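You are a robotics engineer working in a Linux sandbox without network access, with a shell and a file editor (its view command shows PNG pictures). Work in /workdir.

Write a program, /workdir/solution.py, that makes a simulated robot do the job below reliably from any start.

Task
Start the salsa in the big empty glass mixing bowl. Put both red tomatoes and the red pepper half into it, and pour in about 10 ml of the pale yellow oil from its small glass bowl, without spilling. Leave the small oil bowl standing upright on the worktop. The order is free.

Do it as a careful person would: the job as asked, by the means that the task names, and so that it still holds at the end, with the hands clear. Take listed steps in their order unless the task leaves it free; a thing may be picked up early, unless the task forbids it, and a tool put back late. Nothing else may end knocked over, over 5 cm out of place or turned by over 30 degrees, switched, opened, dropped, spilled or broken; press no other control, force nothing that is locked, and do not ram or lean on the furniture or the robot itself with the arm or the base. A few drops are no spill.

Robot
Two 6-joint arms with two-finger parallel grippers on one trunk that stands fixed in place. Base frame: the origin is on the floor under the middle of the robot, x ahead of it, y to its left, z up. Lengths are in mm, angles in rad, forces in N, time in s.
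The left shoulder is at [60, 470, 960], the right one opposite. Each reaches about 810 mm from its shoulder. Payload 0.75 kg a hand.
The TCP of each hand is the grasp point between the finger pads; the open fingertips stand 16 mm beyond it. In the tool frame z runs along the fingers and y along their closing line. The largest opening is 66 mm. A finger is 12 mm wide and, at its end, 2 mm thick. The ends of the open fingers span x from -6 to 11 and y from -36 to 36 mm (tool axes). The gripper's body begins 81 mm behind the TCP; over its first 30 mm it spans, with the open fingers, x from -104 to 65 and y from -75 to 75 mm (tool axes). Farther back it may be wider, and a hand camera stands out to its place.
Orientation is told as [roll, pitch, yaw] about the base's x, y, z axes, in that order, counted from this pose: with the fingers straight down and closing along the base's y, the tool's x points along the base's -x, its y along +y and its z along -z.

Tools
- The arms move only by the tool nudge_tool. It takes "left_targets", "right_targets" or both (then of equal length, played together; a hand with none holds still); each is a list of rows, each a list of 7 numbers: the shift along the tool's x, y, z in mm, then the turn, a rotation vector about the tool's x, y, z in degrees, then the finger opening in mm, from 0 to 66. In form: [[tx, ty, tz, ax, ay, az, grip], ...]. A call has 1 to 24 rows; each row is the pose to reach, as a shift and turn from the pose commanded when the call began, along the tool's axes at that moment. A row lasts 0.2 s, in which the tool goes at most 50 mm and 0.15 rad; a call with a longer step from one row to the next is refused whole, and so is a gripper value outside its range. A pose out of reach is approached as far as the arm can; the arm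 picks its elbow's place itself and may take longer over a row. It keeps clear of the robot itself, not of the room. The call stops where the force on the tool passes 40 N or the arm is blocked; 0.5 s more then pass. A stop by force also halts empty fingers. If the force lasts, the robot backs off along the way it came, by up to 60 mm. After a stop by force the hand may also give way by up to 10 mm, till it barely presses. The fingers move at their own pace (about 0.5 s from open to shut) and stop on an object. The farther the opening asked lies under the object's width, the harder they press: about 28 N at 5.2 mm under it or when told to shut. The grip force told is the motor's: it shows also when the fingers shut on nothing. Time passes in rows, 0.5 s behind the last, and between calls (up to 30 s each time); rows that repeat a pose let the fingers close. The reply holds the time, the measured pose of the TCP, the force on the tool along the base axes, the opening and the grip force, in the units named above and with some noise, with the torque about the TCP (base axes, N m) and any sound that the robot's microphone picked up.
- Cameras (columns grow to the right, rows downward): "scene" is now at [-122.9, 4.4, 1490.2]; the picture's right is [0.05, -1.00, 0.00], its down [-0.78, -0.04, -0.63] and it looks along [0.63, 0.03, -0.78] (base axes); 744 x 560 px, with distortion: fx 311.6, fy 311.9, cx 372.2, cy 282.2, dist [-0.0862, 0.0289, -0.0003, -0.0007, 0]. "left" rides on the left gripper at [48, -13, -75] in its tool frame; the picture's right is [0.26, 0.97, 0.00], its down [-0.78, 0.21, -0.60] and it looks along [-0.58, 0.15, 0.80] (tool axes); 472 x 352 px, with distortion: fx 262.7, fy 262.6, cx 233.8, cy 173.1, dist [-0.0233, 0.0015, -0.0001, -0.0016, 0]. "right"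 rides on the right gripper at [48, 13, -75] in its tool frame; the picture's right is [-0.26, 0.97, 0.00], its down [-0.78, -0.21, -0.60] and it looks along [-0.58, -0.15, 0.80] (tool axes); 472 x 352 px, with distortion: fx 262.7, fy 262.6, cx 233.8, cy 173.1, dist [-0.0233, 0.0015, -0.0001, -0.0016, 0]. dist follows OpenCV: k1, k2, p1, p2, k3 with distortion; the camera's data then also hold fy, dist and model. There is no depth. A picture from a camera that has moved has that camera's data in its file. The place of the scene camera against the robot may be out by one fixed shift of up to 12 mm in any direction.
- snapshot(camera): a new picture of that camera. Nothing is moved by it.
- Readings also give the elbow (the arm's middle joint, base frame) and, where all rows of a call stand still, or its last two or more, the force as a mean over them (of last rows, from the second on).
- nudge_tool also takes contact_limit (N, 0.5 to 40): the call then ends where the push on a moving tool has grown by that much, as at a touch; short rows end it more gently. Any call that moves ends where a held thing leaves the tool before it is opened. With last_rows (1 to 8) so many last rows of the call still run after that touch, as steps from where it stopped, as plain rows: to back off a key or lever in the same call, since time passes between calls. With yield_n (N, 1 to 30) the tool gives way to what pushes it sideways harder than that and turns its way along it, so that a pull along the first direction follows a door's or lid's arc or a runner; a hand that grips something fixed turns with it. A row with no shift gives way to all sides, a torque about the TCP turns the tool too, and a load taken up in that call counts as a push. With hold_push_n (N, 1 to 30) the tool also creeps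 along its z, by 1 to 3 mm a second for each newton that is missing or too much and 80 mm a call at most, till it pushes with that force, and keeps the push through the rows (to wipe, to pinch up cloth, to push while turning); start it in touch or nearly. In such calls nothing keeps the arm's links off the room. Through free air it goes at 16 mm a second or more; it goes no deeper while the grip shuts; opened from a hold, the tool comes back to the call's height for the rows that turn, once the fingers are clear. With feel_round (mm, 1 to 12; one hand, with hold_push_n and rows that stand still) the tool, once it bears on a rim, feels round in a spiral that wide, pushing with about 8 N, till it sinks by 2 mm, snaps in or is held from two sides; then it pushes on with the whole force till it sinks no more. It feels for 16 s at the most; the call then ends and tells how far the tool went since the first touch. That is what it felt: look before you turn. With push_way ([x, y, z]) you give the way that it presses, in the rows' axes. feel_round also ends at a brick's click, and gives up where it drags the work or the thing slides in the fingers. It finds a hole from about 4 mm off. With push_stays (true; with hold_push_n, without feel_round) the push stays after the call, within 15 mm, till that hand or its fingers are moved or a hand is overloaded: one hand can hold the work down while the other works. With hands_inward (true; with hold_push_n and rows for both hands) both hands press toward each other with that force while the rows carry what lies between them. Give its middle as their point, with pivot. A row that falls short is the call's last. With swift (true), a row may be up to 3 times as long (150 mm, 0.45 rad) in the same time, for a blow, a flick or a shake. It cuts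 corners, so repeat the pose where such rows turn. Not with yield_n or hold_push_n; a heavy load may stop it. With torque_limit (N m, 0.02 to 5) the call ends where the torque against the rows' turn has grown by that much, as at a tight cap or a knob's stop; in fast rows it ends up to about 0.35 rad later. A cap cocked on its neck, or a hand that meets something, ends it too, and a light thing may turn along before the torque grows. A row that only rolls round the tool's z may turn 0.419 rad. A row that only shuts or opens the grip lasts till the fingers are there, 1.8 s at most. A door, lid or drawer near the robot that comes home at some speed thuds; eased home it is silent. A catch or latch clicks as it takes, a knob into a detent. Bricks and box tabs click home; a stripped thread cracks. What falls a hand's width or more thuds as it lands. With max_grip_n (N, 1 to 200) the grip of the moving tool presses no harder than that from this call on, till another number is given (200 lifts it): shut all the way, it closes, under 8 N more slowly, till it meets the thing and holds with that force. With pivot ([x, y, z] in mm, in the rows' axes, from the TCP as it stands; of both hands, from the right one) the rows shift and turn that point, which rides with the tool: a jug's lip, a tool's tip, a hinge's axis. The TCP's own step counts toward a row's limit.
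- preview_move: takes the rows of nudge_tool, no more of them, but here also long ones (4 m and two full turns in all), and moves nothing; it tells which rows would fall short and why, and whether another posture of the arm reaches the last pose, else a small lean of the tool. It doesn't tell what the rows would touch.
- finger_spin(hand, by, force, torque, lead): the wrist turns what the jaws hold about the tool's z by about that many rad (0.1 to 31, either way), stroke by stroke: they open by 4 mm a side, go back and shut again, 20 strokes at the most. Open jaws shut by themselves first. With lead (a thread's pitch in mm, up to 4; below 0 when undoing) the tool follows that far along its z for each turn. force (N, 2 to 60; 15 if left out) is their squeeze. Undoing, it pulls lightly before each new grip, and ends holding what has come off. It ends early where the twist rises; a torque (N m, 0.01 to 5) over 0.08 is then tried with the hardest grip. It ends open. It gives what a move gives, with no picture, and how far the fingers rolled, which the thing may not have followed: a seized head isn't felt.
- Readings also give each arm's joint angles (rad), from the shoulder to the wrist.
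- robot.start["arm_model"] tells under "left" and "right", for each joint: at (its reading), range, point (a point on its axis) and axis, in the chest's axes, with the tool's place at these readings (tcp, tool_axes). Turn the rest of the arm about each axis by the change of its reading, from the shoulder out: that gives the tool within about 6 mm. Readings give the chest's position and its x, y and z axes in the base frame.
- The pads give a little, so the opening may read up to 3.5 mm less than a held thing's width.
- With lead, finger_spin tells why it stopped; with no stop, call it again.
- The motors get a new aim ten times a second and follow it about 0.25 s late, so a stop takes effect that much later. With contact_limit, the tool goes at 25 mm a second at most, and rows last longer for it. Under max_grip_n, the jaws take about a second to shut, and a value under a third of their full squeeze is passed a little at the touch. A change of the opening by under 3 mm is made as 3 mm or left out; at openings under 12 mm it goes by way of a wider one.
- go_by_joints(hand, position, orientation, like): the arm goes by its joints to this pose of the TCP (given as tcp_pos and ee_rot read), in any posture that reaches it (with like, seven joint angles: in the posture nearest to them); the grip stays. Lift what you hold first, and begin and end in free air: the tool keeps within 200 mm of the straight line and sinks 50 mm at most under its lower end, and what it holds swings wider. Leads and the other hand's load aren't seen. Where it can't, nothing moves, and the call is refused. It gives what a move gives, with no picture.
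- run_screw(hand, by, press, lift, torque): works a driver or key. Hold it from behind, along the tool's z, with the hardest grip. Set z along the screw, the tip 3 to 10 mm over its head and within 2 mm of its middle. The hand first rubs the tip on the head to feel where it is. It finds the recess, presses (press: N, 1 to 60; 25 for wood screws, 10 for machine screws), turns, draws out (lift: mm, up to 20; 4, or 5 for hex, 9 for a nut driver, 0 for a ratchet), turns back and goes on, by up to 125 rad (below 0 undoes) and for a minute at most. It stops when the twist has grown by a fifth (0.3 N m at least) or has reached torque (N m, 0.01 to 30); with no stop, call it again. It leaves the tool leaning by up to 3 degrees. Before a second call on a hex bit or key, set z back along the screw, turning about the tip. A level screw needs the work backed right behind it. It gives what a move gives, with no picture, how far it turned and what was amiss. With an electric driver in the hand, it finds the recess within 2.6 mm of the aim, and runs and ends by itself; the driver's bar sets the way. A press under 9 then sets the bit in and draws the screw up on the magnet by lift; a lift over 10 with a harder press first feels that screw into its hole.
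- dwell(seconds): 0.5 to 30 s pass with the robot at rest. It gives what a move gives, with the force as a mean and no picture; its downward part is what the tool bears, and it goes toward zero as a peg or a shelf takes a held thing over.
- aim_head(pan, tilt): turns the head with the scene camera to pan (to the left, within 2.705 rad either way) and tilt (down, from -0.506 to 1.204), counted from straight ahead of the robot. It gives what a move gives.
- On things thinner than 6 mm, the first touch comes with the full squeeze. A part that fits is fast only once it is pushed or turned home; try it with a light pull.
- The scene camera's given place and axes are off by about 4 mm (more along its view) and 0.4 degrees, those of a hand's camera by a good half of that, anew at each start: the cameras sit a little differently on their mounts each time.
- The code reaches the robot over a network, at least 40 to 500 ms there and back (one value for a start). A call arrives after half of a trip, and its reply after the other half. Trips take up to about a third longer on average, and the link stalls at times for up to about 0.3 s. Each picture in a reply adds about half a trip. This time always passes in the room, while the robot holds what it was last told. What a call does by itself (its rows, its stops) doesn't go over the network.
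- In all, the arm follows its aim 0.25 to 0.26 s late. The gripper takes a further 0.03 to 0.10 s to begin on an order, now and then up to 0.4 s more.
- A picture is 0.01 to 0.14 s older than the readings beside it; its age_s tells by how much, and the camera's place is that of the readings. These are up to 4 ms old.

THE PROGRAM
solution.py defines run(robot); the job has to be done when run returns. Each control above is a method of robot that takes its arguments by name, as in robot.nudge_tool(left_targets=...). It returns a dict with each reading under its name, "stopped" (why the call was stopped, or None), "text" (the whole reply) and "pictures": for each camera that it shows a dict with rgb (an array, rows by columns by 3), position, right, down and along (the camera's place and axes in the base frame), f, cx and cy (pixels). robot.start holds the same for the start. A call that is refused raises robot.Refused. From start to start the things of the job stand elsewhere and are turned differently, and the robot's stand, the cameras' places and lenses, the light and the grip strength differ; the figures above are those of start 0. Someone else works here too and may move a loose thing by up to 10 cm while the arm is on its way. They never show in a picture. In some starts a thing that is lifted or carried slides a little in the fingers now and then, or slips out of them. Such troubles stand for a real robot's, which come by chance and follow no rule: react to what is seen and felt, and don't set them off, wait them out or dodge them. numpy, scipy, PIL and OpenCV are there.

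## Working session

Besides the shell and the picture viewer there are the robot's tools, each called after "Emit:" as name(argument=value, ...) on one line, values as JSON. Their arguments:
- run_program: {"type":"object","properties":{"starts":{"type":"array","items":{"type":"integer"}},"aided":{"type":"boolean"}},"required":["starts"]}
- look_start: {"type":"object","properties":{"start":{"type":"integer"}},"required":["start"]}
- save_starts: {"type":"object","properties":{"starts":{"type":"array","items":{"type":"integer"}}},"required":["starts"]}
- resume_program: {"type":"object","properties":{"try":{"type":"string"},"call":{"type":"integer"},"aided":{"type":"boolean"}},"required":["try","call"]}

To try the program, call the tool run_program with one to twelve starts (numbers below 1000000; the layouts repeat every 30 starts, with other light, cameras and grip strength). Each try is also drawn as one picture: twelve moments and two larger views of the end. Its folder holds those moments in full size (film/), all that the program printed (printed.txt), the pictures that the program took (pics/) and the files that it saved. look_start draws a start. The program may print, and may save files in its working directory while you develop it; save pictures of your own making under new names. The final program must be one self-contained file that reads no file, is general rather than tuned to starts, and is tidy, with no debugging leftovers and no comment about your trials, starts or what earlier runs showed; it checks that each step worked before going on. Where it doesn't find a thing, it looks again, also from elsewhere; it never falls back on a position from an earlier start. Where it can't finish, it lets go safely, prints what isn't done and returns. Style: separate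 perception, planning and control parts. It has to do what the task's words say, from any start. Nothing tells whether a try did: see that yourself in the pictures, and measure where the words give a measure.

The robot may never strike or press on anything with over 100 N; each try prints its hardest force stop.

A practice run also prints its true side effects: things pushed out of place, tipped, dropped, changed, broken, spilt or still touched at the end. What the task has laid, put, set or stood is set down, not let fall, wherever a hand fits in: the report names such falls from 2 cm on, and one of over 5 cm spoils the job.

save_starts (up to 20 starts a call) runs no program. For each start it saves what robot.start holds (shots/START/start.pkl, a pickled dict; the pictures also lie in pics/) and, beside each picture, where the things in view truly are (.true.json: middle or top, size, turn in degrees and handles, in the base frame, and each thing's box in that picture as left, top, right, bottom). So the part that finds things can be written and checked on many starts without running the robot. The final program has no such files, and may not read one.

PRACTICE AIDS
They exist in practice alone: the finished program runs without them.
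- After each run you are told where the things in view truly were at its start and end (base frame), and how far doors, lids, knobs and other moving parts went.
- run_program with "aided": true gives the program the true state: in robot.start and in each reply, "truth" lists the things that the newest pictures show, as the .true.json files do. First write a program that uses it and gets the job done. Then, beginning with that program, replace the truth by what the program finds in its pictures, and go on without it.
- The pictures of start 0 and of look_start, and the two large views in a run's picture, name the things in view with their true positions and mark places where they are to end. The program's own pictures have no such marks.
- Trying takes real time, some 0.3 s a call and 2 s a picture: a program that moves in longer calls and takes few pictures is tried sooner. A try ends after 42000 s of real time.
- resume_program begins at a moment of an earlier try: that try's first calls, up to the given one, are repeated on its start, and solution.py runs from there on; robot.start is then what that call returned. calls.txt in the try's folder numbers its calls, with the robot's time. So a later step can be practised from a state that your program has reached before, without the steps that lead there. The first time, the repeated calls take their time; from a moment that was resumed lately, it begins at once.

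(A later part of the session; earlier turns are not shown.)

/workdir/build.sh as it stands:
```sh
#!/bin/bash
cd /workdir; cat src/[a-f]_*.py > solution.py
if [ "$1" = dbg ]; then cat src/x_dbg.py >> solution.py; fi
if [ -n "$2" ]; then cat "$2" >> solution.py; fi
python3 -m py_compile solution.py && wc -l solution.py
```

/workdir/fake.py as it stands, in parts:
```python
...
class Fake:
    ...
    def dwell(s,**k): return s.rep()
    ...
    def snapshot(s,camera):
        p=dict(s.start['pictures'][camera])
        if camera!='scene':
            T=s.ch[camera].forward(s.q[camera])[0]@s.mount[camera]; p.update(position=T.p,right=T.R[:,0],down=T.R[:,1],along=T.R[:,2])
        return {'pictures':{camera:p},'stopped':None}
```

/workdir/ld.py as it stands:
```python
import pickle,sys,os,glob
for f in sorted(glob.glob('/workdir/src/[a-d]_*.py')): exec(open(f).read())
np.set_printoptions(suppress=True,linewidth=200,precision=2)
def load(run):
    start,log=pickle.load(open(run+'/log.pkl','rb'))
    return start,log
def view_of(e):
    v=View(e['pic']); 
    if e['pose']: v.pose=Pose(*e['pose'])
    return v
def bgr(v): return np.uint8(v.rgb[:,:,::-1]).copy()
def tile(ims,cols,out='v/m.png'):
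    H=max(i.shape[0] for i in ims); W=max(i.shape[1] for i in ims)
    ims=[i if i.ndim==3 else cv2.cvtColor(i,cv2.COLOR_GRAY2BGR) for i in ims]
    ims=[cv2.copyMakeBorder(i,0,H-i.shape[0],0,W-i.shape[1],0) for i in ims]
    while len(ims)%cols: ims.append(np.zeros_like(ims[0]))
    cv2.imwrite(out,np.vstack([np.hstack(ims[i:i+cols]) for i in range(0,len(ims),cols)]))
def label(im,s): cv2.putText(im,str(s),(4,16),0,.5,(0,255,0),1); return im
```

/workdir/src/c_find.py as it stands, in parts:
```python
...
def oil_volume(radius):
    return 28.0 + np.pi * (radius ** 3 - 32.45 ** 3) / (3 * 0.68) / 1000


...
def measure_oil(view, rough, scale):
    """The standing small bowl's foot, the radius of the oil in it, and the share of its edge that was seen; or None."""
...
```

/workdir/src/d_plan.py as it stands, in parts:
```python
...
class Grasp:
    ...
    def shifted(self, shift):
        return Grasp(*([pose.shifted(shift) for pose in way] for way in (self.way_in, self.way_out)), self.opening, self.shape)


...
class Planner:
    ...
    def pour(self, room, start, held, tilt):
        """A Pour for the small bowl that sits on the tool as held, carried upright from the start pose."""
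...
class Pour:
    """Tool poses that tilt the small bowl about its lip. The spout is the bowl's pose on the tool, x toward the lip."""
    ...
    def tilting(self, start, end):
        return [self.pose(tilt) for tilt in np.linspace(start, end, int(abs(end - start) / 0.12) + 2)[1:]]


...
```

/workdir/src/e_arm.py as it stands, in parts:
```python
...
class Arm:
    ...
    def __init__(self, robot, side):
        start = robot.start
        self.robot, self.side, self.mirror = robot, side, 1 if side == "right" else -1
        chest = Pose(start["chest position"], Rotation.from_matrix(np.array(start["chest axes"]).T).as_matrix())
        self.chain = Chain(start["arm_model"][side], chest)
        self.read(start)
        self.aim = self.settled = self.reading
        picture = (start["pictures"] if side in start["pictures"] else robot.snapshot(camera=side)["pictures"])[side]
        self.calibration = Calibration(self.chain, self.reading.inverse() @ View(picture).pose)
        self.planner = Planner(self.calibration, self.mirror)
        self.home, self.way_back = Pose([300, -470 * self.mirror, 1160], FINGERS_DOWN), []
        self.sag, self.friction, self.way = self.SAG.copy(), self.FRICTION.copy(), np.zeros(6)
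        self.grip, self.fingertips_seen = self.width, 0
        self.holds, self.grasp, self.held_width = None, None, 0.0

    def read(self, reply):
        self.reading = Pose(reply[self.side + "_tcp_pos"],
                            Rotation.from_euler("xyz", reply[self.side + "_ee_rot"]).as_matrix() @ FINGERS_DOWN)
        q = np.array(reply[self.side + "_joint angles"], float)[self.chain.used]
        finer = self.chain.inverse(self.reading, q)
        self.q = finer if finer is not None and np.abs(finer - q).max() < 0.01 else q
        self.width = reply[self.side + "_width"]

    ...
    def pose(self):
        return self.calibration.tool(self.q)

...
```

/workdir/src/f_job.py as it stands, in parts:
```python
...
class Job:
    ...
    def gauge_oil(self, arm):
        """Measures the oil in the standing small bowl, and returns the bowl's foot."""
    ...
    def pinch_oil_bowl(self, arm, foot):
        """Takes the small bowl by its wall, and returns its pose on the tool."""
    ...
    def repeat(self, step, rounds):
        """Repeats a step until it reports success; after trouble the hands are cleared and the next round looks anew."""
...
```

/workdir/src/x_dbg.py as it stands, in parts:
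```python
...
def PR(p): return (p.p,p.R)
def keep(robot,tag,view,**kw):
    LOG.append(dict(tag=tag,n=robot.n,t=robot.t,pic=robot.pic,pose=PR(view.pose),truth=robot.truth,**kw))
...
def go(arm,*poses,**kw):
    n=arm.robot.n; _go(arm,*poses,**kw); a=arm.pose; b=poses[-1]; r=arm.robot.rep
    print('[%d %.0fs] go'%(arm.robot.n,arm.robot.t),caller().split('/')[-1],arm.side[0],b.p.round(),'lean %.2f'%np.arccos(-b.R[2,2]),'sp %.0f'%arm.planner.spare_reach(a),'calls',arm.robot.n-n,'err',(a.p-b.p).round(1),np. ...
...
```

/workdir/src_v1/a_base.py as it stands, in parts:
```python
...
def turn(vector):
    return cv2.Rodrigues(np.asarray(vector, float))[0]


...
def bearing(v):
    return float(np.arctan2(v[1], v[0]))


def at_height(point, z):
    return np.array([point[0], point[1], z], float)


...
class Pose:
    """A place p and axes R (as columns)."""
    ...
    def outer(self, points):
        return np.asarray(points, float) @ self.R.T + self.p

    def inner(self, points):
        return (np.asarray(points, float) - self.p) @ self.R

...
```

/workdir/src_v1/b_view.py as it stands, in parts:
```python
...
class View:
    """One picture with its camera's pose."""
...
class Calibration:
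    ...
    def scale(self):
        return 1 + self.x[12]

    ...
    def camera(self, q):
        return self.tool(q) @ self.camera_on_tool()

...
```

View /workdir/v/m.png

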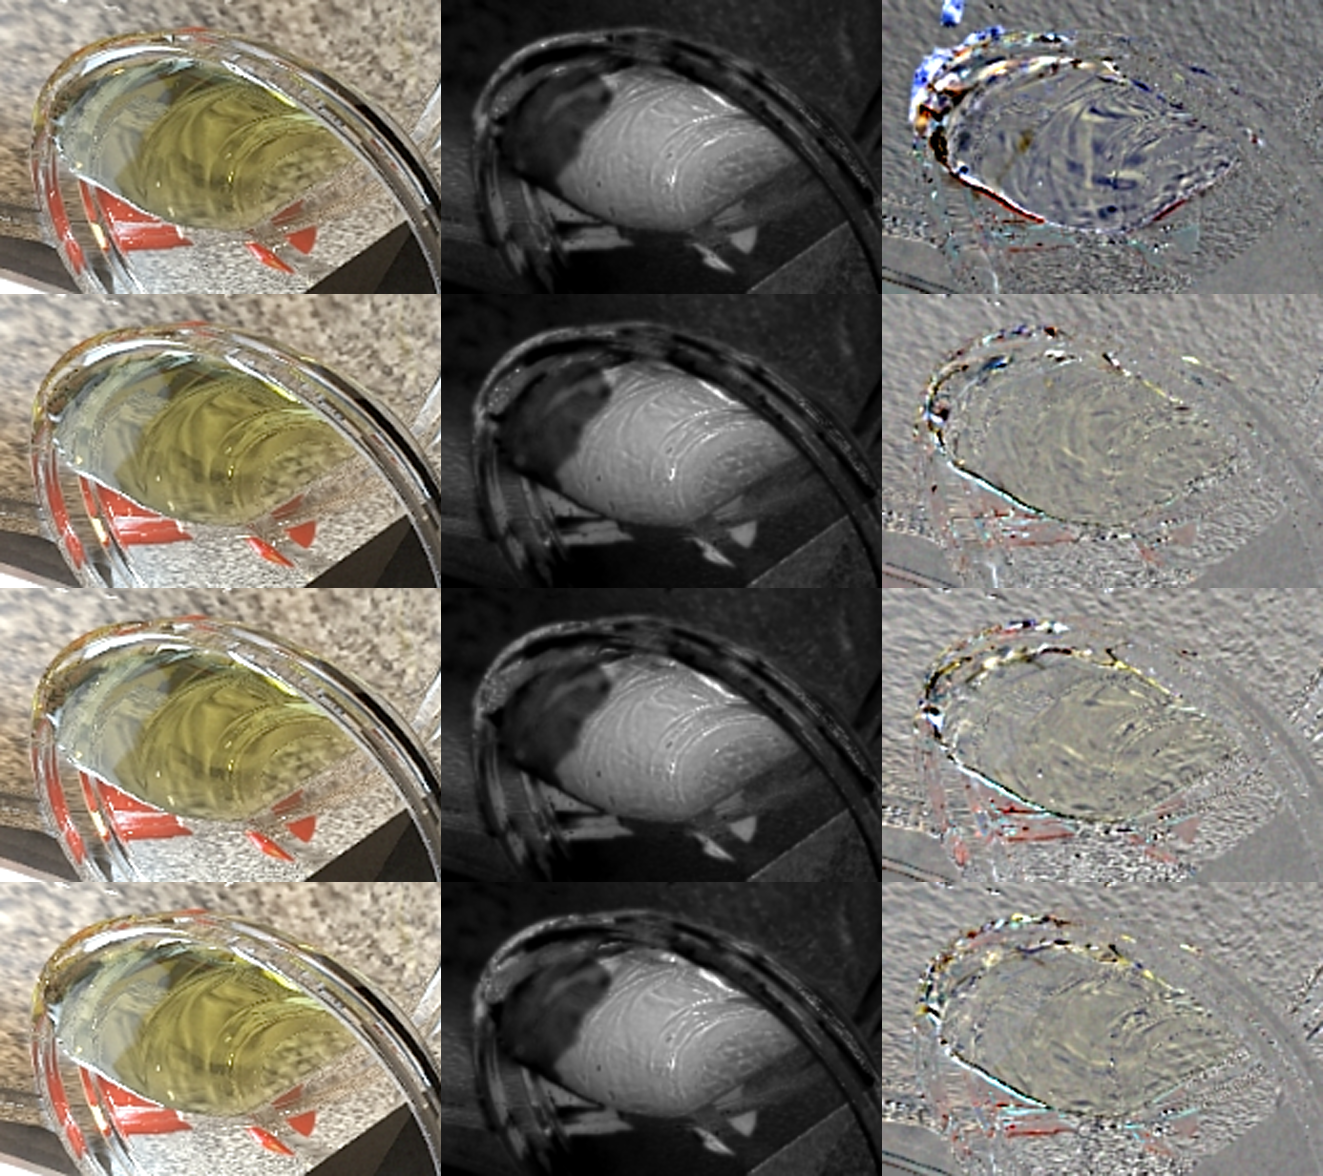

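```bash
cd /workdir; cat > ex10.py <<'EOF'

LIMIT=400
def _run(robot):
    global print
    job=Job(robot); job.repeat(job.get_bearings,2)
    arm=job.oil_arm=job.arms[0]; foot=job.gauge_oil(arm); held=job.pinch_oil_bowl(arm,foot)
    say=print; print=lambda *a,**k:None
    H=arm.pose.shifted([-25,0,0]); spout=held@Pose(np.zeros(3),turn(UP*(bearing(held.inner(PAD))+1.9)))
    S=H@spout; pour=Pour(spout,bearing(S.R[:,0]),S.outer([SMALL_RIM,0,SMALL_HEIGHT])); H=pour.pose(0)
    def gauge():
        arm.go(H.shifted(-10*UP),H.shifted(8*UP),H,step=6)
        v=View(robot.snapshot(camera='right')['pictures']['right']); v.pose=arm.calibration.camera(arm.q)
        keep(robot,'g',v,side='right',tool=PR(arm.pose))
        f=(arm.pose@held).p; v.pose=v.pose.shifted(UP*(TOP-f[2])); sc=arm.calibration.scale()
        r=measure_oil(v,at_height(f,TOP+15),sc)
        return '-' if r is None else '%.1f'%oil_volume(r[1]/sc)
    def wait(s): robot.dwell(seconds=s)
    def tilt(): arm.go(*pour.tilting(0,.35),step=5,swing=.026); arm.go(*pour.tilting(.35,0),step=5,swing=.03)
    kinds=dict(base=lambda:None,
      tilt1=lambda:(wait(.5),tilt()),
      nudge=lambda:(wait(.5),arm.go(H.shifted(3*UP),step=10),wait(.5)),
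      up=lambda:(wait(.5),arm.go(H.shifted(40*UP),step=10),wait(.5)),
      side=lambda:(wait(4),arm.go(H.shifted([-40,40,0]),step=15)),
      tilt4=lambda:(wait(4),tilt()),
      hold=lambda:(arm.go(*pour.tilting(0,.5),step=5,swing=.03),wait(4),arm.go(*pour.tilting(.5,0),step=5,swing=.03)))
    out=['first '+gauge()]
    for name,f in kinds.items():
        line=name
        for _ in range(3): f(); line+=' '+gauge()
        out.append(line)
    print=say
    for line in out: print(line)
EOF
./build.sh dbg ex10.py
```

```text
1637 solution.py
```

Emit:
run_program(starts=[46,49])

```text
start 46: the program ran to its end; ended at 290 s after 118 calls; force stops 0; side effects: oil bowl is still touched; picture: runs/059_start46/film.png
truly, at the start (base frame, mm): tomato middle [507.0, 205.0, 923.0]; glass mixing bowl middle [435.0, -115.0, 949.0], turned 10.0 degrees; tomato middle [474.0, 48.0, 921.0]; red pepper half middle [506.0, -295.0, 916.0], turned -148.0 degrees; oil bowl middle [447.0, -420.0, 919.0], turned 20.0 degrees; speckled worktop top [740.0, -100.0, 900.0], turned -90.0 degrees; teaspoon middle [460.0, 600.0, 907.0], turned -82.0 degrees; pastry brush middle [540.0, 620.0, 906.0], turned -75.0 degrees
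truly, at the end (base frame, mm): tomato middle [507.0, 205.0, 923.0]; glass mixing bowl middle [435.0, -115.0, 949.0], turned 10.0 degrees; tomato middle [474.0, 48.0, 921.0]; red pepper half middle [506.0, -295.0, 916.0], turned -148.0 degrees; oil bowl middle [421.0, -423.0, 1037.0], turned 17.0 degrees; speckled worktop top [740.0, -100.0, 900.0], turned -90.0 degrees; teaspoon middle [460.0, 600.0, 907.0], turned -82.0 degrees; pepper bowl middle [687.0, -258.0, 937.0], turned -90.0 degrees; stock cube middle [679.0, -194.0, 923.0], turned -90.0 degrees; pastry brush middle [540.0, 620.0, 906.0], turned -75.0 degrees; paprika bowl middle [746.0, -193.0, 937.0], turned -90.0 degrees; chopping board middle [748.0, -150.0, 909.0], turned -78.0 degrees
[1 3s] go park r [ 300. -470. 1160.] lean 0.00 sp 140 calls 1 err [-2.5 -2.   1.7] [ 0.7 -0.7  0. ] w 66.1 F 14
[4] look r True upd [-11.7  -6.1  -0.6] [ 3.2 -2.4 -1.9] scale 1.0067+-0.0115
[5] look l True upd [-11.3  -6.1   1.8] [ 0.3 -1.8  0.5] scale 0.9995+-0.0116
   survey True bowl [ 422. -116.] oil [ 438. -422.] [('tom', 463, 44), ('tom', 495, 201), ('pep', 493, -295)]
[7 12s] go look_at r [ 458. -419. 1038.] lean 0.30 sp 63 calls 1 err [-1.9  4.4  0.4] [ 0.4 -0.1 -0.2] w 66.1 F 20
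[8] look r True upd [-4.9  3.   0.2] [-0.2 -0.1  0. ] scale 0.9968+-0.0057
   survey True bowl [ 422. -116.] oil [ 434. -418.] [('pep', 499, -304), ('tom', 463, 44), ('tom', 494, 200)]
   measure_oil [ 437.24 -421.7 ] 28.34 ml share 0.98
[10 15s] go look_at r [ 457. -419. 1038.] lean 0.30 sp 55 calls 1 err [0.9 2.  0.4] [0.2 0.  0.4] w 66.1 F 22
[11] look r True upd [ 0.2  0.2 -0.8] [-0. -0.  0.] scale 0.9968+-0.0056
   survey True bowl [ 422. -116.] oil [ 438. -422.] [('pep', 501, -306), ('tom', 463, 44), ('tom', 495, 201)]
   measure_oil [ 437.47 -421.5 ] 27.97 ml share 0.96
   pouring_tilt 41.97392651716102
[13 19s] go pinch_oil_bowl r [ 420. -372. 1037.] lean 0.30 sp 131 calls 1 err [ 1.8  1.3 -3.3] [-0.4  0.4  0.1] w 21.8 F 16
[15 22s] go pinch_oil_bowl r [ 420. -372.  976.] lean 0.30 sp 164 calls 2 err [ 0.2 -0.1 -0.3] [-0.1 -0.1  0.3] w 21.8 F 6
[16] look r True upd [1.6 0.4 1.8] [-0.1  0.   0.2] scale 0.9942+-0.0045
   measure_oil [ 436.46 -421.13] 28.84 ml share 0.70
[19 28s] go pinch_oil_bowl r [ 425. -383.  938.] lean 0.30 sp 181 calls 3 err [ 0.  -0.6 -0.3] [ 0.3  0.1 -0.1] w 21.8 F 15
[20] look r True upd [ 0.7 -0.1  0.5] [-0.1 -0.   0.1] scale 0.9939+-0.0044
   measure_oil [ 436.49 -421.05] 28.38 ml share 0.49
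[21] TAKE oil bowl 3.4 28.0
[22 32s] go pinch_oil_bowl r [ 425. -383.  950.] lean 0.30 sp 176 calls 1 err [-0.1  0.1 -0.5] [ 0.1  0.1 -0.2] w 3.4 F 3
[23 36s] go pinch_oil_bowl r [ 425. -383. 1056.] lean 0.30 sp 123 calls 1 err [-1.1 -2.1  0.3] [ 0.1 -0.1 -0.1] w 3.4 F 2
first -
base - - -
tilt1 18.4 - 18.3
nudge 18.2 18.1 -
up - - 18.4
side 18.5 18.2 18.7
tilt4 20.9 18.2 21.5
hold 17.4 - -

start 49: the program crashed; ended at 32 s after 22 calls; force stops 0; side effects: something was spilt; picture: runs/059_start49/film.png
truly, at the start (base frame, mm): tomato middle [487.0, 254.0, 923.0]; glass mixing bowl middle [453.0, 12.0, 949.0], turned 170.0 degrees; tomato middle [548.0, 184.0, 921.0]; red pepper half middle [465.0, -177.0, 916.0], turned 10.0 degrees; oil bowl middle [500.0, -317.0, 919.0], turned 148.0 degrees; speckled worktop top [740.0, 0.0, 900.0], turned -90.0 degrees; teaspoon middle [460.0, 700.0, 907.0], turned -82.0 degrees; pastry brush middle [540.0, 720.0, 906.0], turned -75.0 degrees; kitchen scale tare button middle [458.0, -781.0, 919.0], slid to -0.0 (shut 0.0, open 2.0); kitchen scale middle [540.0, -720.0, 909.0], turned -86.0 degrees
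truly, at the end (base frame, mm): tomato middle [487.0, 254.0, 923.0]; glass mixing bowl middle [453.0, 12.0, 949.0], turned 170.0 degrees; tomato middle [548.0, 184.0, 921.0]; red pepper half middle [465.0, -177.0, 916.0], turned 10.0 degrees; oil bowl middle [471.0, -284.0, 919.0], turned 140.0 degrees; speckled worktop top [740.0, 0.0, 900.0], turned -90.0 degrees; pepper bowl middle [687.0, -158.0, 937.0], turned -90.0 degrees; stock cube middle [679.0, -94.0, 923.0], turned -90.0 degrees; paprika bowl middle [746.0, -93.0, 937.0], turned -90.0 degrees; teaspoon middle [460.0, 700.0, 907.0], turned -82.0 degrees; chopping board middle [748.0, -50.0, 909.0], turned -78.0 degrees; salt bowl middle [827.0, -123.0, 937.0], turned -90.0 degrees; yellow pepper half middle [757.0, -1.0, 933.0], turned -162.0 degrees; spring onion middle [747.0, 30.0, 922.0], turned -152.0 degrees; pastry brush middle [540.0, 720.0, 906.0], turned -75.0 degrees; spring onion middle [735.0, 44.0, 922.0], turned -159.0 degrees
truly, parts that move: kitchen scale tare button slides from 0 (shut) to 2 (open) mm: -0 at the start, -0 to -0 on the way, -0 at the end
87] 28.57 ml share 0.98
   pouring_tilt 41.61523309923871
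[12 16s] go pinch_oil_bowl r [ 472. -266. 1037.] lean 0.30 sp 76 calls 1 err [-0.7  0.3 -1.5] [-0.3  0.3 -0.2] w 21.7 F 24
[14 20s] go pinch_oil_bowl r [ 472. -266.  976.] lean 0.30 sp 106 calls 2 err [ 0.1 -0.8 -1. ] [-0.   0.1  0.1] w 21.7 F 4
[15] look r True upd [-0.2  0.  -0.3] [ 0.2 -0.1 -0. ] scale 1.0023+-0.0038
   measure_oil [ 497.98 -310.79] 28.59 ml share 0.68
[18 25s] go pinch_oil_bowl r [ 478. -276.  938.] lean 0.30 sp 119 calls 3 err [-0.3 -0.2 -0.5] [ 0.   0.3 -0. ] w 21.7 F 8
[19] look r True upd [-0.4 -0.8 -0. ] [ 0.1 -0.   0. ] scale 1.0024+-0.0038
   measure_oil [ 497.95 -310.58] 27.35 ml share 0.47
[20] TAKE oil bowl 3.4 21.4
[21 29s] go pinch_oil_bowl r [ 478. -276.  950.] lean 0.30 sp 115 calls 1 err [-0.5 -0.4 -1.7] [-0.2  0.2  0.1] w 3.4 F 1
  [22] TEXT stopped in row 8 (right hand): the held thing left the tool; the commanded pose is now the measured one
Traceback (most recent call last):
  File "solution.py", line 1603, in run
    try: _run(robot)
         ~~~~^^^^^^^
  File "solution.py", line 1611, in _run
    arm=job.oil_arm=job.arms[0]; foot=job.gauge_oil(arm); held=job.pinch_oil_bowl(arm,foot)
                                                               ~~~~~~~~~~~~~~~~~~^^^^^^^^^^
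  File "solution.py", line 1377, in pinch_oil_bowl
    arm.withdraw()
    ~~~~~~~~~~~~^^
  File "solution.py", line 1166, in withdraw
    self.go(*self.rest_of(self.way_back), step=14, swing=0.04)
    ~~~~~~~^^^^^^^^^^^^^^^^^^^^^^^^^^^^^^^^^^^^^^^^^^^^^^^^^^^
  File "solution.py", line 1575, in go
    n=arm.robot.n; _go(arm,*poses,**kw); a=arm.pose; b=poses[-1]; r=arm.robot.rep
                   ~~~^^^^^^^^^^^^^^^^^
  File "solution.py", line 1145, in go
    self.follow(poses, step, swing)
    ~~~~~~~~~~~^^^^^^^^^^^^^^^^^^^^
  File "solution.py", line 1119, in follow
    self.play(aims + aims[-1:] + (aims[-1:] + rows_between(aims[-1], self.settled) if self.holds == "oil bowl" else []))
    ~~~~~~~~~^^^^^^^^^^^^^^^^^^^^^^^^^^^^^^^^^^^^^^^^^^^^^^^^^^^^^^^^^^^^^^^^^^^^^^^^^^^^^^^^^^^^^^^^^^^^^^^^^^^^^^^^^^^
  File "solution.py", line 1090, in play
    raise Trouble(f"the {lost} slipped out of the {self.side} hand")
<run_path>.Trouble: the oil bowl slipped out of the right hand
```

```bash
cd /workdir; python3 - <<'EOF'
exec(open('ld.py').read())
start,log=load('runs/059_start46')
R=[e for e in log if e['tag']=='g']
s2,l2=load('runs/047_start46')
R=[e for e in l2 if e['tag']=='peek lifted'][:1]+[R[k] for k in (0,4,9,16,21)]
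ims=[label(bgr(view_of(e))[20:190,20:260].copy(),'%d %s'%(e['n'],e['tag'][-8:])) for e in R]
tile([np.uint8(255*(cv2.resize(i,None,fx=1.85,fy=1.85,interpolation=cv2.INTER_CUBIC)/255.)**.75) for i in ims],3)
EOF
for r in 042_start49 047_start49 059_start49; do grep -A3 "TAKE" runs/$r/printed.txt | cut -c1-150; done
```

```text
[21] TAKE oil bowl 3.4 21.7
PEEK taken 3.4 [{'name': 'oil bowl', 'centre': [500.0, -318.0, 919.0], 'size': [87.0, 87.0, 38.0], 'yaw': 147.0, 'tilt': 1, 'foot_top_z': [899.0, 939.
[23 30s] go pinch_oil_bowl r [ 478. -276.  950.] lean 0.30 sp 115 calls 1 err [-1.  -0.3 -3.7] [-0.1  0.5 -0.4] w 3.4 F 11
  [24] TEXT stopped in row 6 (right hand): the held thing left the tool; the commanded pose is now the measured one
[22] TAKE oil bowl 3.4 20.9
PEEK taken 3.4
[24 33s] go pinch_oil_bowl r [ 478. -276.  950.] lean 0.30 sp 116 calls 1 err [-1.4 -0.5 -4.8] [-0.4  0.6 -0.1] w 3.4 F 10
[25 36s] go pinch_oil_bowl r [ 478. -276. 1056.] lean 0.30 sp 67 calls 1 err [-1.7  1.2 -0.6] [0.1 0.3 0.1] w 3.4 F 2
[20] TAKE oil bowl 3.4 21.4
[21 29s] go pinch_oil_bowl r [ 478. -276.  950.] lean 0.30 sp 115 calls 1 err [-0.5 -0.4 -1.7] [-0.2  0.2  0.1] w 3.4 F 1
  [22] TEXT stopped in row 8 (right hand): the held thing left the tool; the commanded pose is now the measured one
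Traceback (most recent call last):
```

View /workdir/v/m.png

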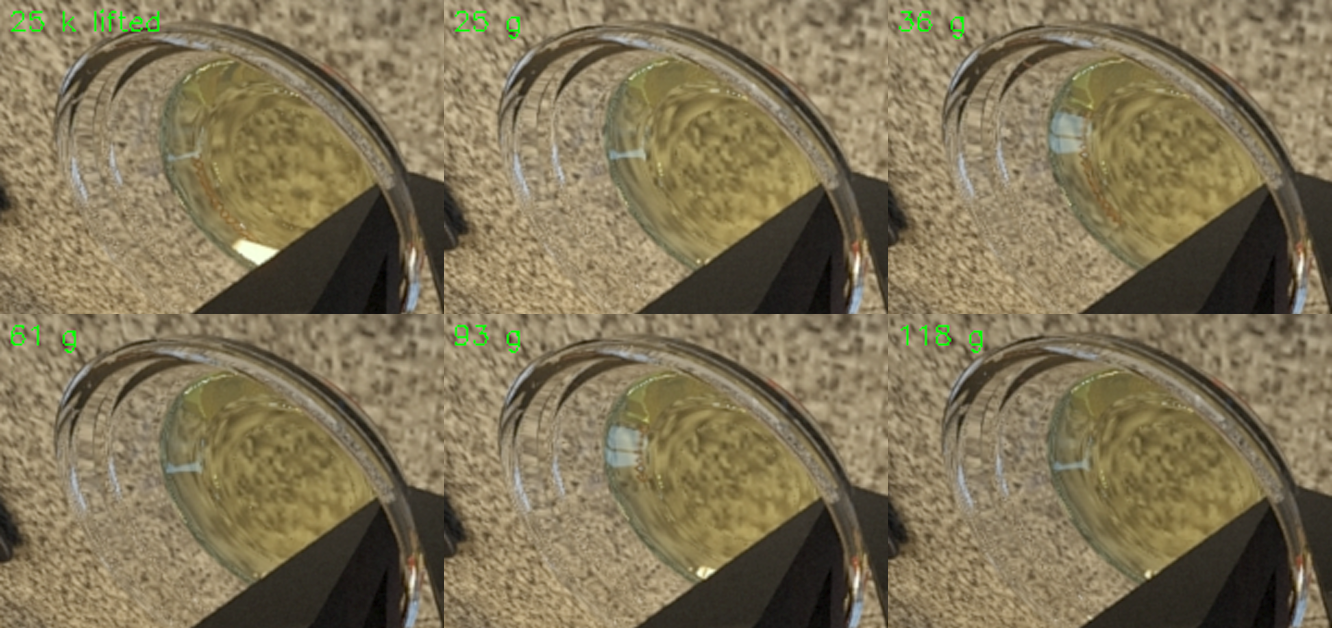

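```bash
cd /workdir && ls && cat build.sh && wc -l src/* && cat src/a_base.py src/e_arm.py
```

```text
__pycache__
build.sh
ex1.py
ex10.py
ex2.py
ex3.py
ex4.py
ex5.py
ex6.py
ex7.py
ex8.py
ex9.py
exq.py
fake.py
hull.npy
lay.py
ld.py
lib0.py
mk.py
mk2.sh
mkchunk.py
mkcreep.py
mkcyc.py
mkrep.py
mkside.py
mkslow.py
mkspill.sh
mkstep.py
mktilt.py
mont.py
pics
pm.py
runs
shots
show.py
solution.py
src
src_v1
start0
t1.py
t10.py
t11.py
t12.py
t13.py
t14.py
t15.py
t16.py
t17.py
t18.py
t19.py
t2.py
t20.py
t21.py
t22.py
t23.py
t24.py
t25.py
t26.py
t27.py
t28.py
t29.py
t3.py
t30.py
t31.py
t32.py
t33.py
t34.py
t4.py
t40.py
t41.py
t42.py
t43.py
t44.py
t45.py
t46.py
t47.py
t48.py
t49.py
t5.py
t50.py
t51.py
t6.py
t7.py
t8.py
t9.py
v
vis.py
xs.py
#!/bin/bash
cd /workdir; cat src/[a-f]_*.py > solution.py
if [ "$1" = dbg ]; then cat src/x_dbg.py >> solution.py; fi
if [ -n "$2" ]; then cat "$2" >> solution.py; fi
python3 -m py_compile solution.py && wc -l solution.py
  134 src/a_base.py
  232 src/b_view.py
  266 src/c_find.py
  398 src/d_plan.py
  187 src/e_arm.py
  329 src/f_job.py
   59 src/x_dbg.py
 1605 total
from functools import lru_cache

import cv2
import numpy as np
from scipy.optimize import least_squares
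from scipy.spatial.transform import Rotation

# All lengths are in mm, angles in rad, volumes in ml.
TOP = 900.0                      # height of the worktop
UP = np.array([0.0, 0.0, 1.0])
FINGERS_DOWN = np.diag([-1.0, 1.0, -1.0])
OPEN = 66.0


class Trouble(Exception):
    """A step that cannot be carried on."""


# ---------------------------------------------------------------- geometry

def turn(vector):
    return cv2.Rodrigues(np.asarray(vector, float))[0]


def turn_of(matrix):
    return Rotation.from_matrix(matrix).as_rotvec()


def norm(v):
    return np.linalg.norm(v, axis=-1)


def unit(v):
    return v / norm(v)[..., None]


def heading(angle):
    angle = np.asarray(angle, float)
    return np.stack([np.cos(angle), np.sin(angle), np.zeros_like(angle)], -1)


def bearing(v):
    return float(np.arctan2(v[1], v[0]))


def at_height(point, z):
    return np.array([point[0], point[1], z], float)


def tool_axes(azimuth, lean, spin=0.0):
    """Fingers leaning from straight down toward the azimuth, spun about themselves."""
    return turn(UP * azimuth) @ turn([0, -lean, 0]) @ FINGERS_DOWN @ turn(UP * spin)


class Pose:
    """A place p and axes R (as columns)."""

    def __init__(self, p, R):
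        self.p, self.R = np.array(p, float), np.array(R, float)

    def __matmul__(self, other):
        return Pose(self.outer(other.p), self.R @ other.R)

    def inverse(self):
        return Pose(-self.R.T @ self.p, self.R.T)

    def outer(self, points):
        return np.asarray(points, float) @ self.R.T + self.p

    def inner(self, points):
        return (np.asarray(points, float) - self.p) @ self.R

    def shifted(self, shift):
        return Pose(self.p + shift, self.R)

    def turned(self, vector, about):
        R = turn(vector)
        return Pose(about + R @ (self.p - about), R @ self.R)

    def gap(self, other):
        return norm(other.p - self.p), norm(turn_of(other.R @ self.R.T))

    def toward(self, other, share):
        return Pose(self.p + share * (other.p - self.p), turn(share * turn_of(other.R @ self.R.T)) @ self.R)


class Chain:
    """The kinematics of one arm, from the robot's own arm model."""

    def __init__(self, model, chest):
        self.used = [i for i, axis in enumerate(model["axis"]) if any(axis)]
        self.axes = unit(np.array(model["axis"], float)[self.used]) @ chest.R.T
        self.points = chest.outer(np.array(model["point"], float)[self.used])
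        self.zero = np.array(model["at"], float)[self.used]
        self.limits = np.array(model["range"], float)[self.used]
        tool_turn = Rotation.from_matrix(np.array(model["tool_axes"], float).T).as_matrix()
        self.tool = chest @ Pose(model["tcp"], tool_turn)
        self.shoulder = self.points[1]
        self.reach = norm(self.points[2] - self.points[1]) + norm(self.points[4] - self.points[2])
        self.wrist = self.tool.inner(self.points[4])

    def forward(self, q):
        """The tool's pose, and each joint's axis and point."""
        R, t, axes, points = np.eye(3), np.zeros(3), [], []
        for axis, point, angle in zip(self.axes, self.points, q - self.zero):
            axes.append(R @ axis)
            points.append(R @ point + t)
            step = turn(axis * angle)
            t, R = t + R @ (point - step @ point), R @ step
        return Pose(t, R) @ self.tool, np.array(axes), np.array(points)

    def allows(self, q, margin=0.03):
        return bool(np.all(q > self.limits[:, 0] + margin) and np.all(q < self.limits[:, 1] - margin))

    def inverse(self, pose, q):
        """The joint angles near q for this pose, or None."""
        q = np.array(q, float)
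        for _ in range(40):
            now, axes, points = self.forward(q)
            miss = np.r_[pose.p - now.p, 200 * turn_of(pose.R @ now.R.T)]
            if norm(miss) < 0.05:
                return q
            J = np.vstack([np.cross(axes, now.p - points).T, 200 * axes.T])
            step = np.linalg.solve(J.T @ J + 4 * np.eye(6), J.T @ miss)
            q = q + step * min(1.0, 0.4 / np.abs(step).max())
        return None

    def posture(self, pose):
        """The joint angles for this pose with the elbow up and the wrist bent down, or None."""
        q = np.array([bearing(pose.outer(self.wrist) - self.shoulder) * np.sign(self.axes[0, 2]), 0.3, 1.3, 0, 1.3, 0])
        now, axes, _ = self.forward(q)
        q[5] = np.arctan2(axes[5] @ np.cross(now.R[:, 0], pose.R[:, 0]), now.R[:, 0] @ pose.R[:, 0])
        q = self.inverse(pose, q)
        return None if q is None else (q + np.pi) % (2 * np.pi) - np.pi


# ---------------------------------------------------------------- control: one arm

class Blocked(Trouble):
    """A move that the robot has stopped by itself."""


def rows_between(start, end):
    return subdivide([start, end], 45, 0.14)[1:]


class Arm:
    """Moves one hand to true poses, leading each soft joint by what its friction and sag take."""

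    SAG = np.array([0.0, -0.008, -0.004, 0.0, 0.0, 0.0])
    FRICTION = np.array([0.003, 0.013, 0.009, 0.004, 0.006, 0.003])
    # A lead that is left standing lets the joints creep on. This one lets the hand settle and never rise.
    SETTLING = np.array([0.0, 0.013, 0.006, 0.0, 0.0, 0.0])

    def __init__(self, robot, side):
        start = robot.start
        self.robot, self.side, self.mirror = robot, side, 1 if side == "right" else -1
        chest = Pose(start["chest position"], Rotation.from_matrix(np.array(start["chest axes"]).T).as_matrix())
        self.chain = Chain(start["arm_model"][side], chest)
        self.read(start)
        self.aim = self.settled = self.reading
        picture = (start["pictures"] if side in start["pictures"] else robot.snapshot(camera=side)["pictures"])[side]
        self.calibration = Calibration(self.chain, self.reading.inverse() @ View(picture).pose)
        self.planner = Planner(self.calibration, self.mirror)
        self.home, self.way_back = Pose([300, -470 * self.mirror, 1160], FINGERS_DOWN), []
        self.sag, self.friction, self.way = self.SAG.copy(), self.FRICTION.copy(), np.zeros(6)
        self.grip, self.fingertips_seen = self.width, 0
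        self.holds, self.grasp, self.held_width = None, None, 0.0

    def read(self, reply):
        self.reading = Pose(reply[self.side + "_tcp_pos"],
                            Rotation.from_euler("xyz", reply[self.side + "_ee_rot"]).as_matrix() @ FINGERS_DOWN)
        q = np.array(reply[self.side + "_joint angles"], float)[self.chain.used]
        finer = self.chain.inverse(self.reading, q)
        self.q = finer if finer is not None and np.abs(finer - q).max() < 0.01 else q
        self.width = reply[self.side + "_width"]

    @property
    def pose(self):
        return self.calibration.tool(self.q)

    def play(self, aims, **options):
        """Sends the aims as rows."""
        for first in range(0, len(aims), 24):
            part = aims[first:first + 24]
            rows = [[*map(float, self.aim.inner(aim.p)), *map(float, np.degrees(turn_of(self.aim.R.T @ aim.R))),
                     float(self.grip)] for aim in part]
            reply = self.robot.nudge_tool(**{self.side + "_targets": rows}, **options)
            self.read(reply)
            stopped = reply["stopped"] or ""
            self.aim = self.reading if stopped else part[-1]
            if self.holds and (self.width < 0.4 * self.held_width or "left the tool" in stopped):
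                lost, self.holds = self.holds, None
                raise Trouble(f"the {lost} slipped out of the {self.side} hand")
            if stopped:
                raise Blocked(f"the {self.side} arm was {stopped}")

    def track(self, poses, step, swing):
        """Joint readings along straight lines through the poses, easing in and out."""
        poses = [self.pose] + list(poses)
        spans = [max(d / step, a / swing, 1e-6) for d, a in (u.gap(v) for u, v in zip(poses, poses[1:]))]
        marks = np.r_[0, np.cumsum(spans)]
        count = int(np.ceil(marks[-1])) + (2 if marks[-1] > 0.5 else 0)
        speeds = np.minimum(1, np.minimum(np.arange(1, count + 1), np.arange(count, 0, -1)) / 3)
        q, track = self.q, []
        for mark in np.cumsum(speeds) / speeds.sum() * marks[-1]:
            k = min(int(np.searchsorted(marks, mark)), len(spans)) - 1
            pose = poses[k].toward(poses[k + 1], (mark - marks[k]) / spans[k])
            q = self.calibration.joints(self.planner.within_reach(pose, 12), q)
            if q is None or not self.chain.allows(q, -0.03):
                raise Trouble(f"the {self.side} arm cannot reach along its way")
            track.append(q)
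        return track

    def follow(self, poses, step, swing):
        last, aims, moved = self.q, [], np.zeros(6, bool)
        for q in self.track(poses, step, swing):
            goes = np.abs(q - last) > 0.0012
            moved |= goes
            self.way, last = np.where(goes, np.sign(q - last), self.way), np.where(goes, q, last)
            aims += rows_between(aims[-1] if aims else self.aim, self.leading(q))
        self.settled = self.chain.forward(q + self.sag + self.SETTLING)[0]
        self.play(aims + aims[-1:] + (aims[-1:] + rows_between(aims[-1], self.settled) if self.holds == "oil bowl" else []))
        miss = np.clip(q - self.q, -0.02, 0.02) * moved
        self.sag = np.clip(self.sag + 0.6 * miss, self.SAG - 0.03, self.SAG + 0.03)
        self.friction = np.clip(self.friction + 0.3 * miss * self.way, 0.3 * self.FRICTION, 2.5 * self.FRICTION)
        if np.abs(q - self.q).max() > 0.035:
            # More than friction explains: the robot has cut the command short, so take it from the readings.
            self.aim = self.settled = self.leading(self.q)

    def leading(self, q):
        return self.chain.forward(q + self.sag + self.way * self.friction)[0]

    def rest_of(self, way):
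        """The part of the way that lies ahead of the hand."""
        way, here = subdivide(way, 10, 0.05), self.pose
        nearest = np.argmin([np.dot(here.gap(pose), (1, 150)) for pose in way])
        return way[min(nearest + 1, len(way) - 1):]

    def go(self, *poses, within=None, step=30.0, swing=0.09, stops=4):
        """Moves through the poses and, with a tolerance, corrects until the last is met.

        In free air a stop comes from the joints' friction, so the move is taken up again after that many of them.
        """
        corrections = 4 if within else 0
        while True:
            start = self.pose
            try:
                self.follow(poses, step, swing)
            except Blocked:
                if self.planner.spare_reach(self.pose) < self.planner.spare + 20:
                    self.planner.spare = min(self.planner.spare + 3, 40)
                if stops == 0:
                    raise
                poses, stops = self.rest_of([start, *poses]), stops - 1
                continue
            distance, angle = self.pose.gap(poses[-1])
            if corrections == 0 or (distance < within and angle < within / 150):
                return
            poses, corrections = poses[-1:], corrections - 1

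    def descend(self, *poses, **options):
        """Goes in among the things, and remembers the way out."""
        self.way_back = [*poses[::-1], self.pose, *self.way_back[1:]]
        self.go(*poses, stops=0, **options)

    def withdraw(self):
        """Goes back out along the way that it remembers."""
        if self.way_back:
            self.go(*self.rest_of(self.way_back), step=14, swing=0.04)
        self.way_back = []

    def travel(self, goal, **options):
        """Moves from one high pose to another, over everything. The oil bowl goes straight, which keeps it upright."""
        shape = hand_shape(OPEN, self.mirror)
        if self.holds == "oil bowl":
            self.go(goal, step=15, swing=0.04, **options)
        elif self.holds:
            self.go(*self.planner.crossing(self.q, goal, np.vstack([shape, self.grasp.shape])), step=22, swing=0.07, **options)
        else:
            self.go(*self.planner.crossing(self.q, goal, shape), step=36, swing=0.11, **options)

    def park(self):
        """Takes the hand out of the way, if it is empty."""
        self.withdraw()
        if not self.holds:
            self.grip = OPEN
            if self.pose.gap(self.home)[0] > 40:
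                self.travel(self.home)

    def take(self, name, grasp, force, least, most):
        """Shuts the fingers on a thing whose width should lie between least and most."""
        self.grip = 0.0
        self.play(rows_between(self.aim, self.settled) + [self.settled] * 2, max_grip_n=force)
        if not least < self.width < most:
            self.let_go(grasp.opening)
            raise Trouble(f"the fingers missed the {name}")
        self.holds, self.grasp, self.held_width = name, grasp, self.width

    def let_go(self, opening):
        self.holds, self.grip = None, opening
        self.play([self.aim] * 3)

    def look(self, worktop):
        """A new picture of this hand's camera, with its true pose."""
        view = View(self.robot.snapshot(camera=self.side)["pictures"][self.side])
        read = view.pose @ self.calibration.mount.inverse()
        q = self.chain.inverse(read, self.q)
        if q is not None and np.abs(q - self.q).max() < 0.03:
            self.q = q
        if self.width > OPEN - 1 and self.fingertips_seen < 6:
            for tip, pixel in fingertips(view, self.calibration.camera_on_tool(), self.mirror):
                self.calibration.learn_fingertip(view, tip, pixel)
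                self.fingertips_seen += 1
        view.pose = self.calibration.camera(self.q)
        cov = worktop.locate(view, self.calibration.count < 2, [(self.pose.p, 30)] if self.holds else [])
        view.located = cov is not None
        if view.located:
            self.calibration.learn(self.q, view.pose, cov)
            view.pose = self.calibration.camera(self.q)
        return view
```

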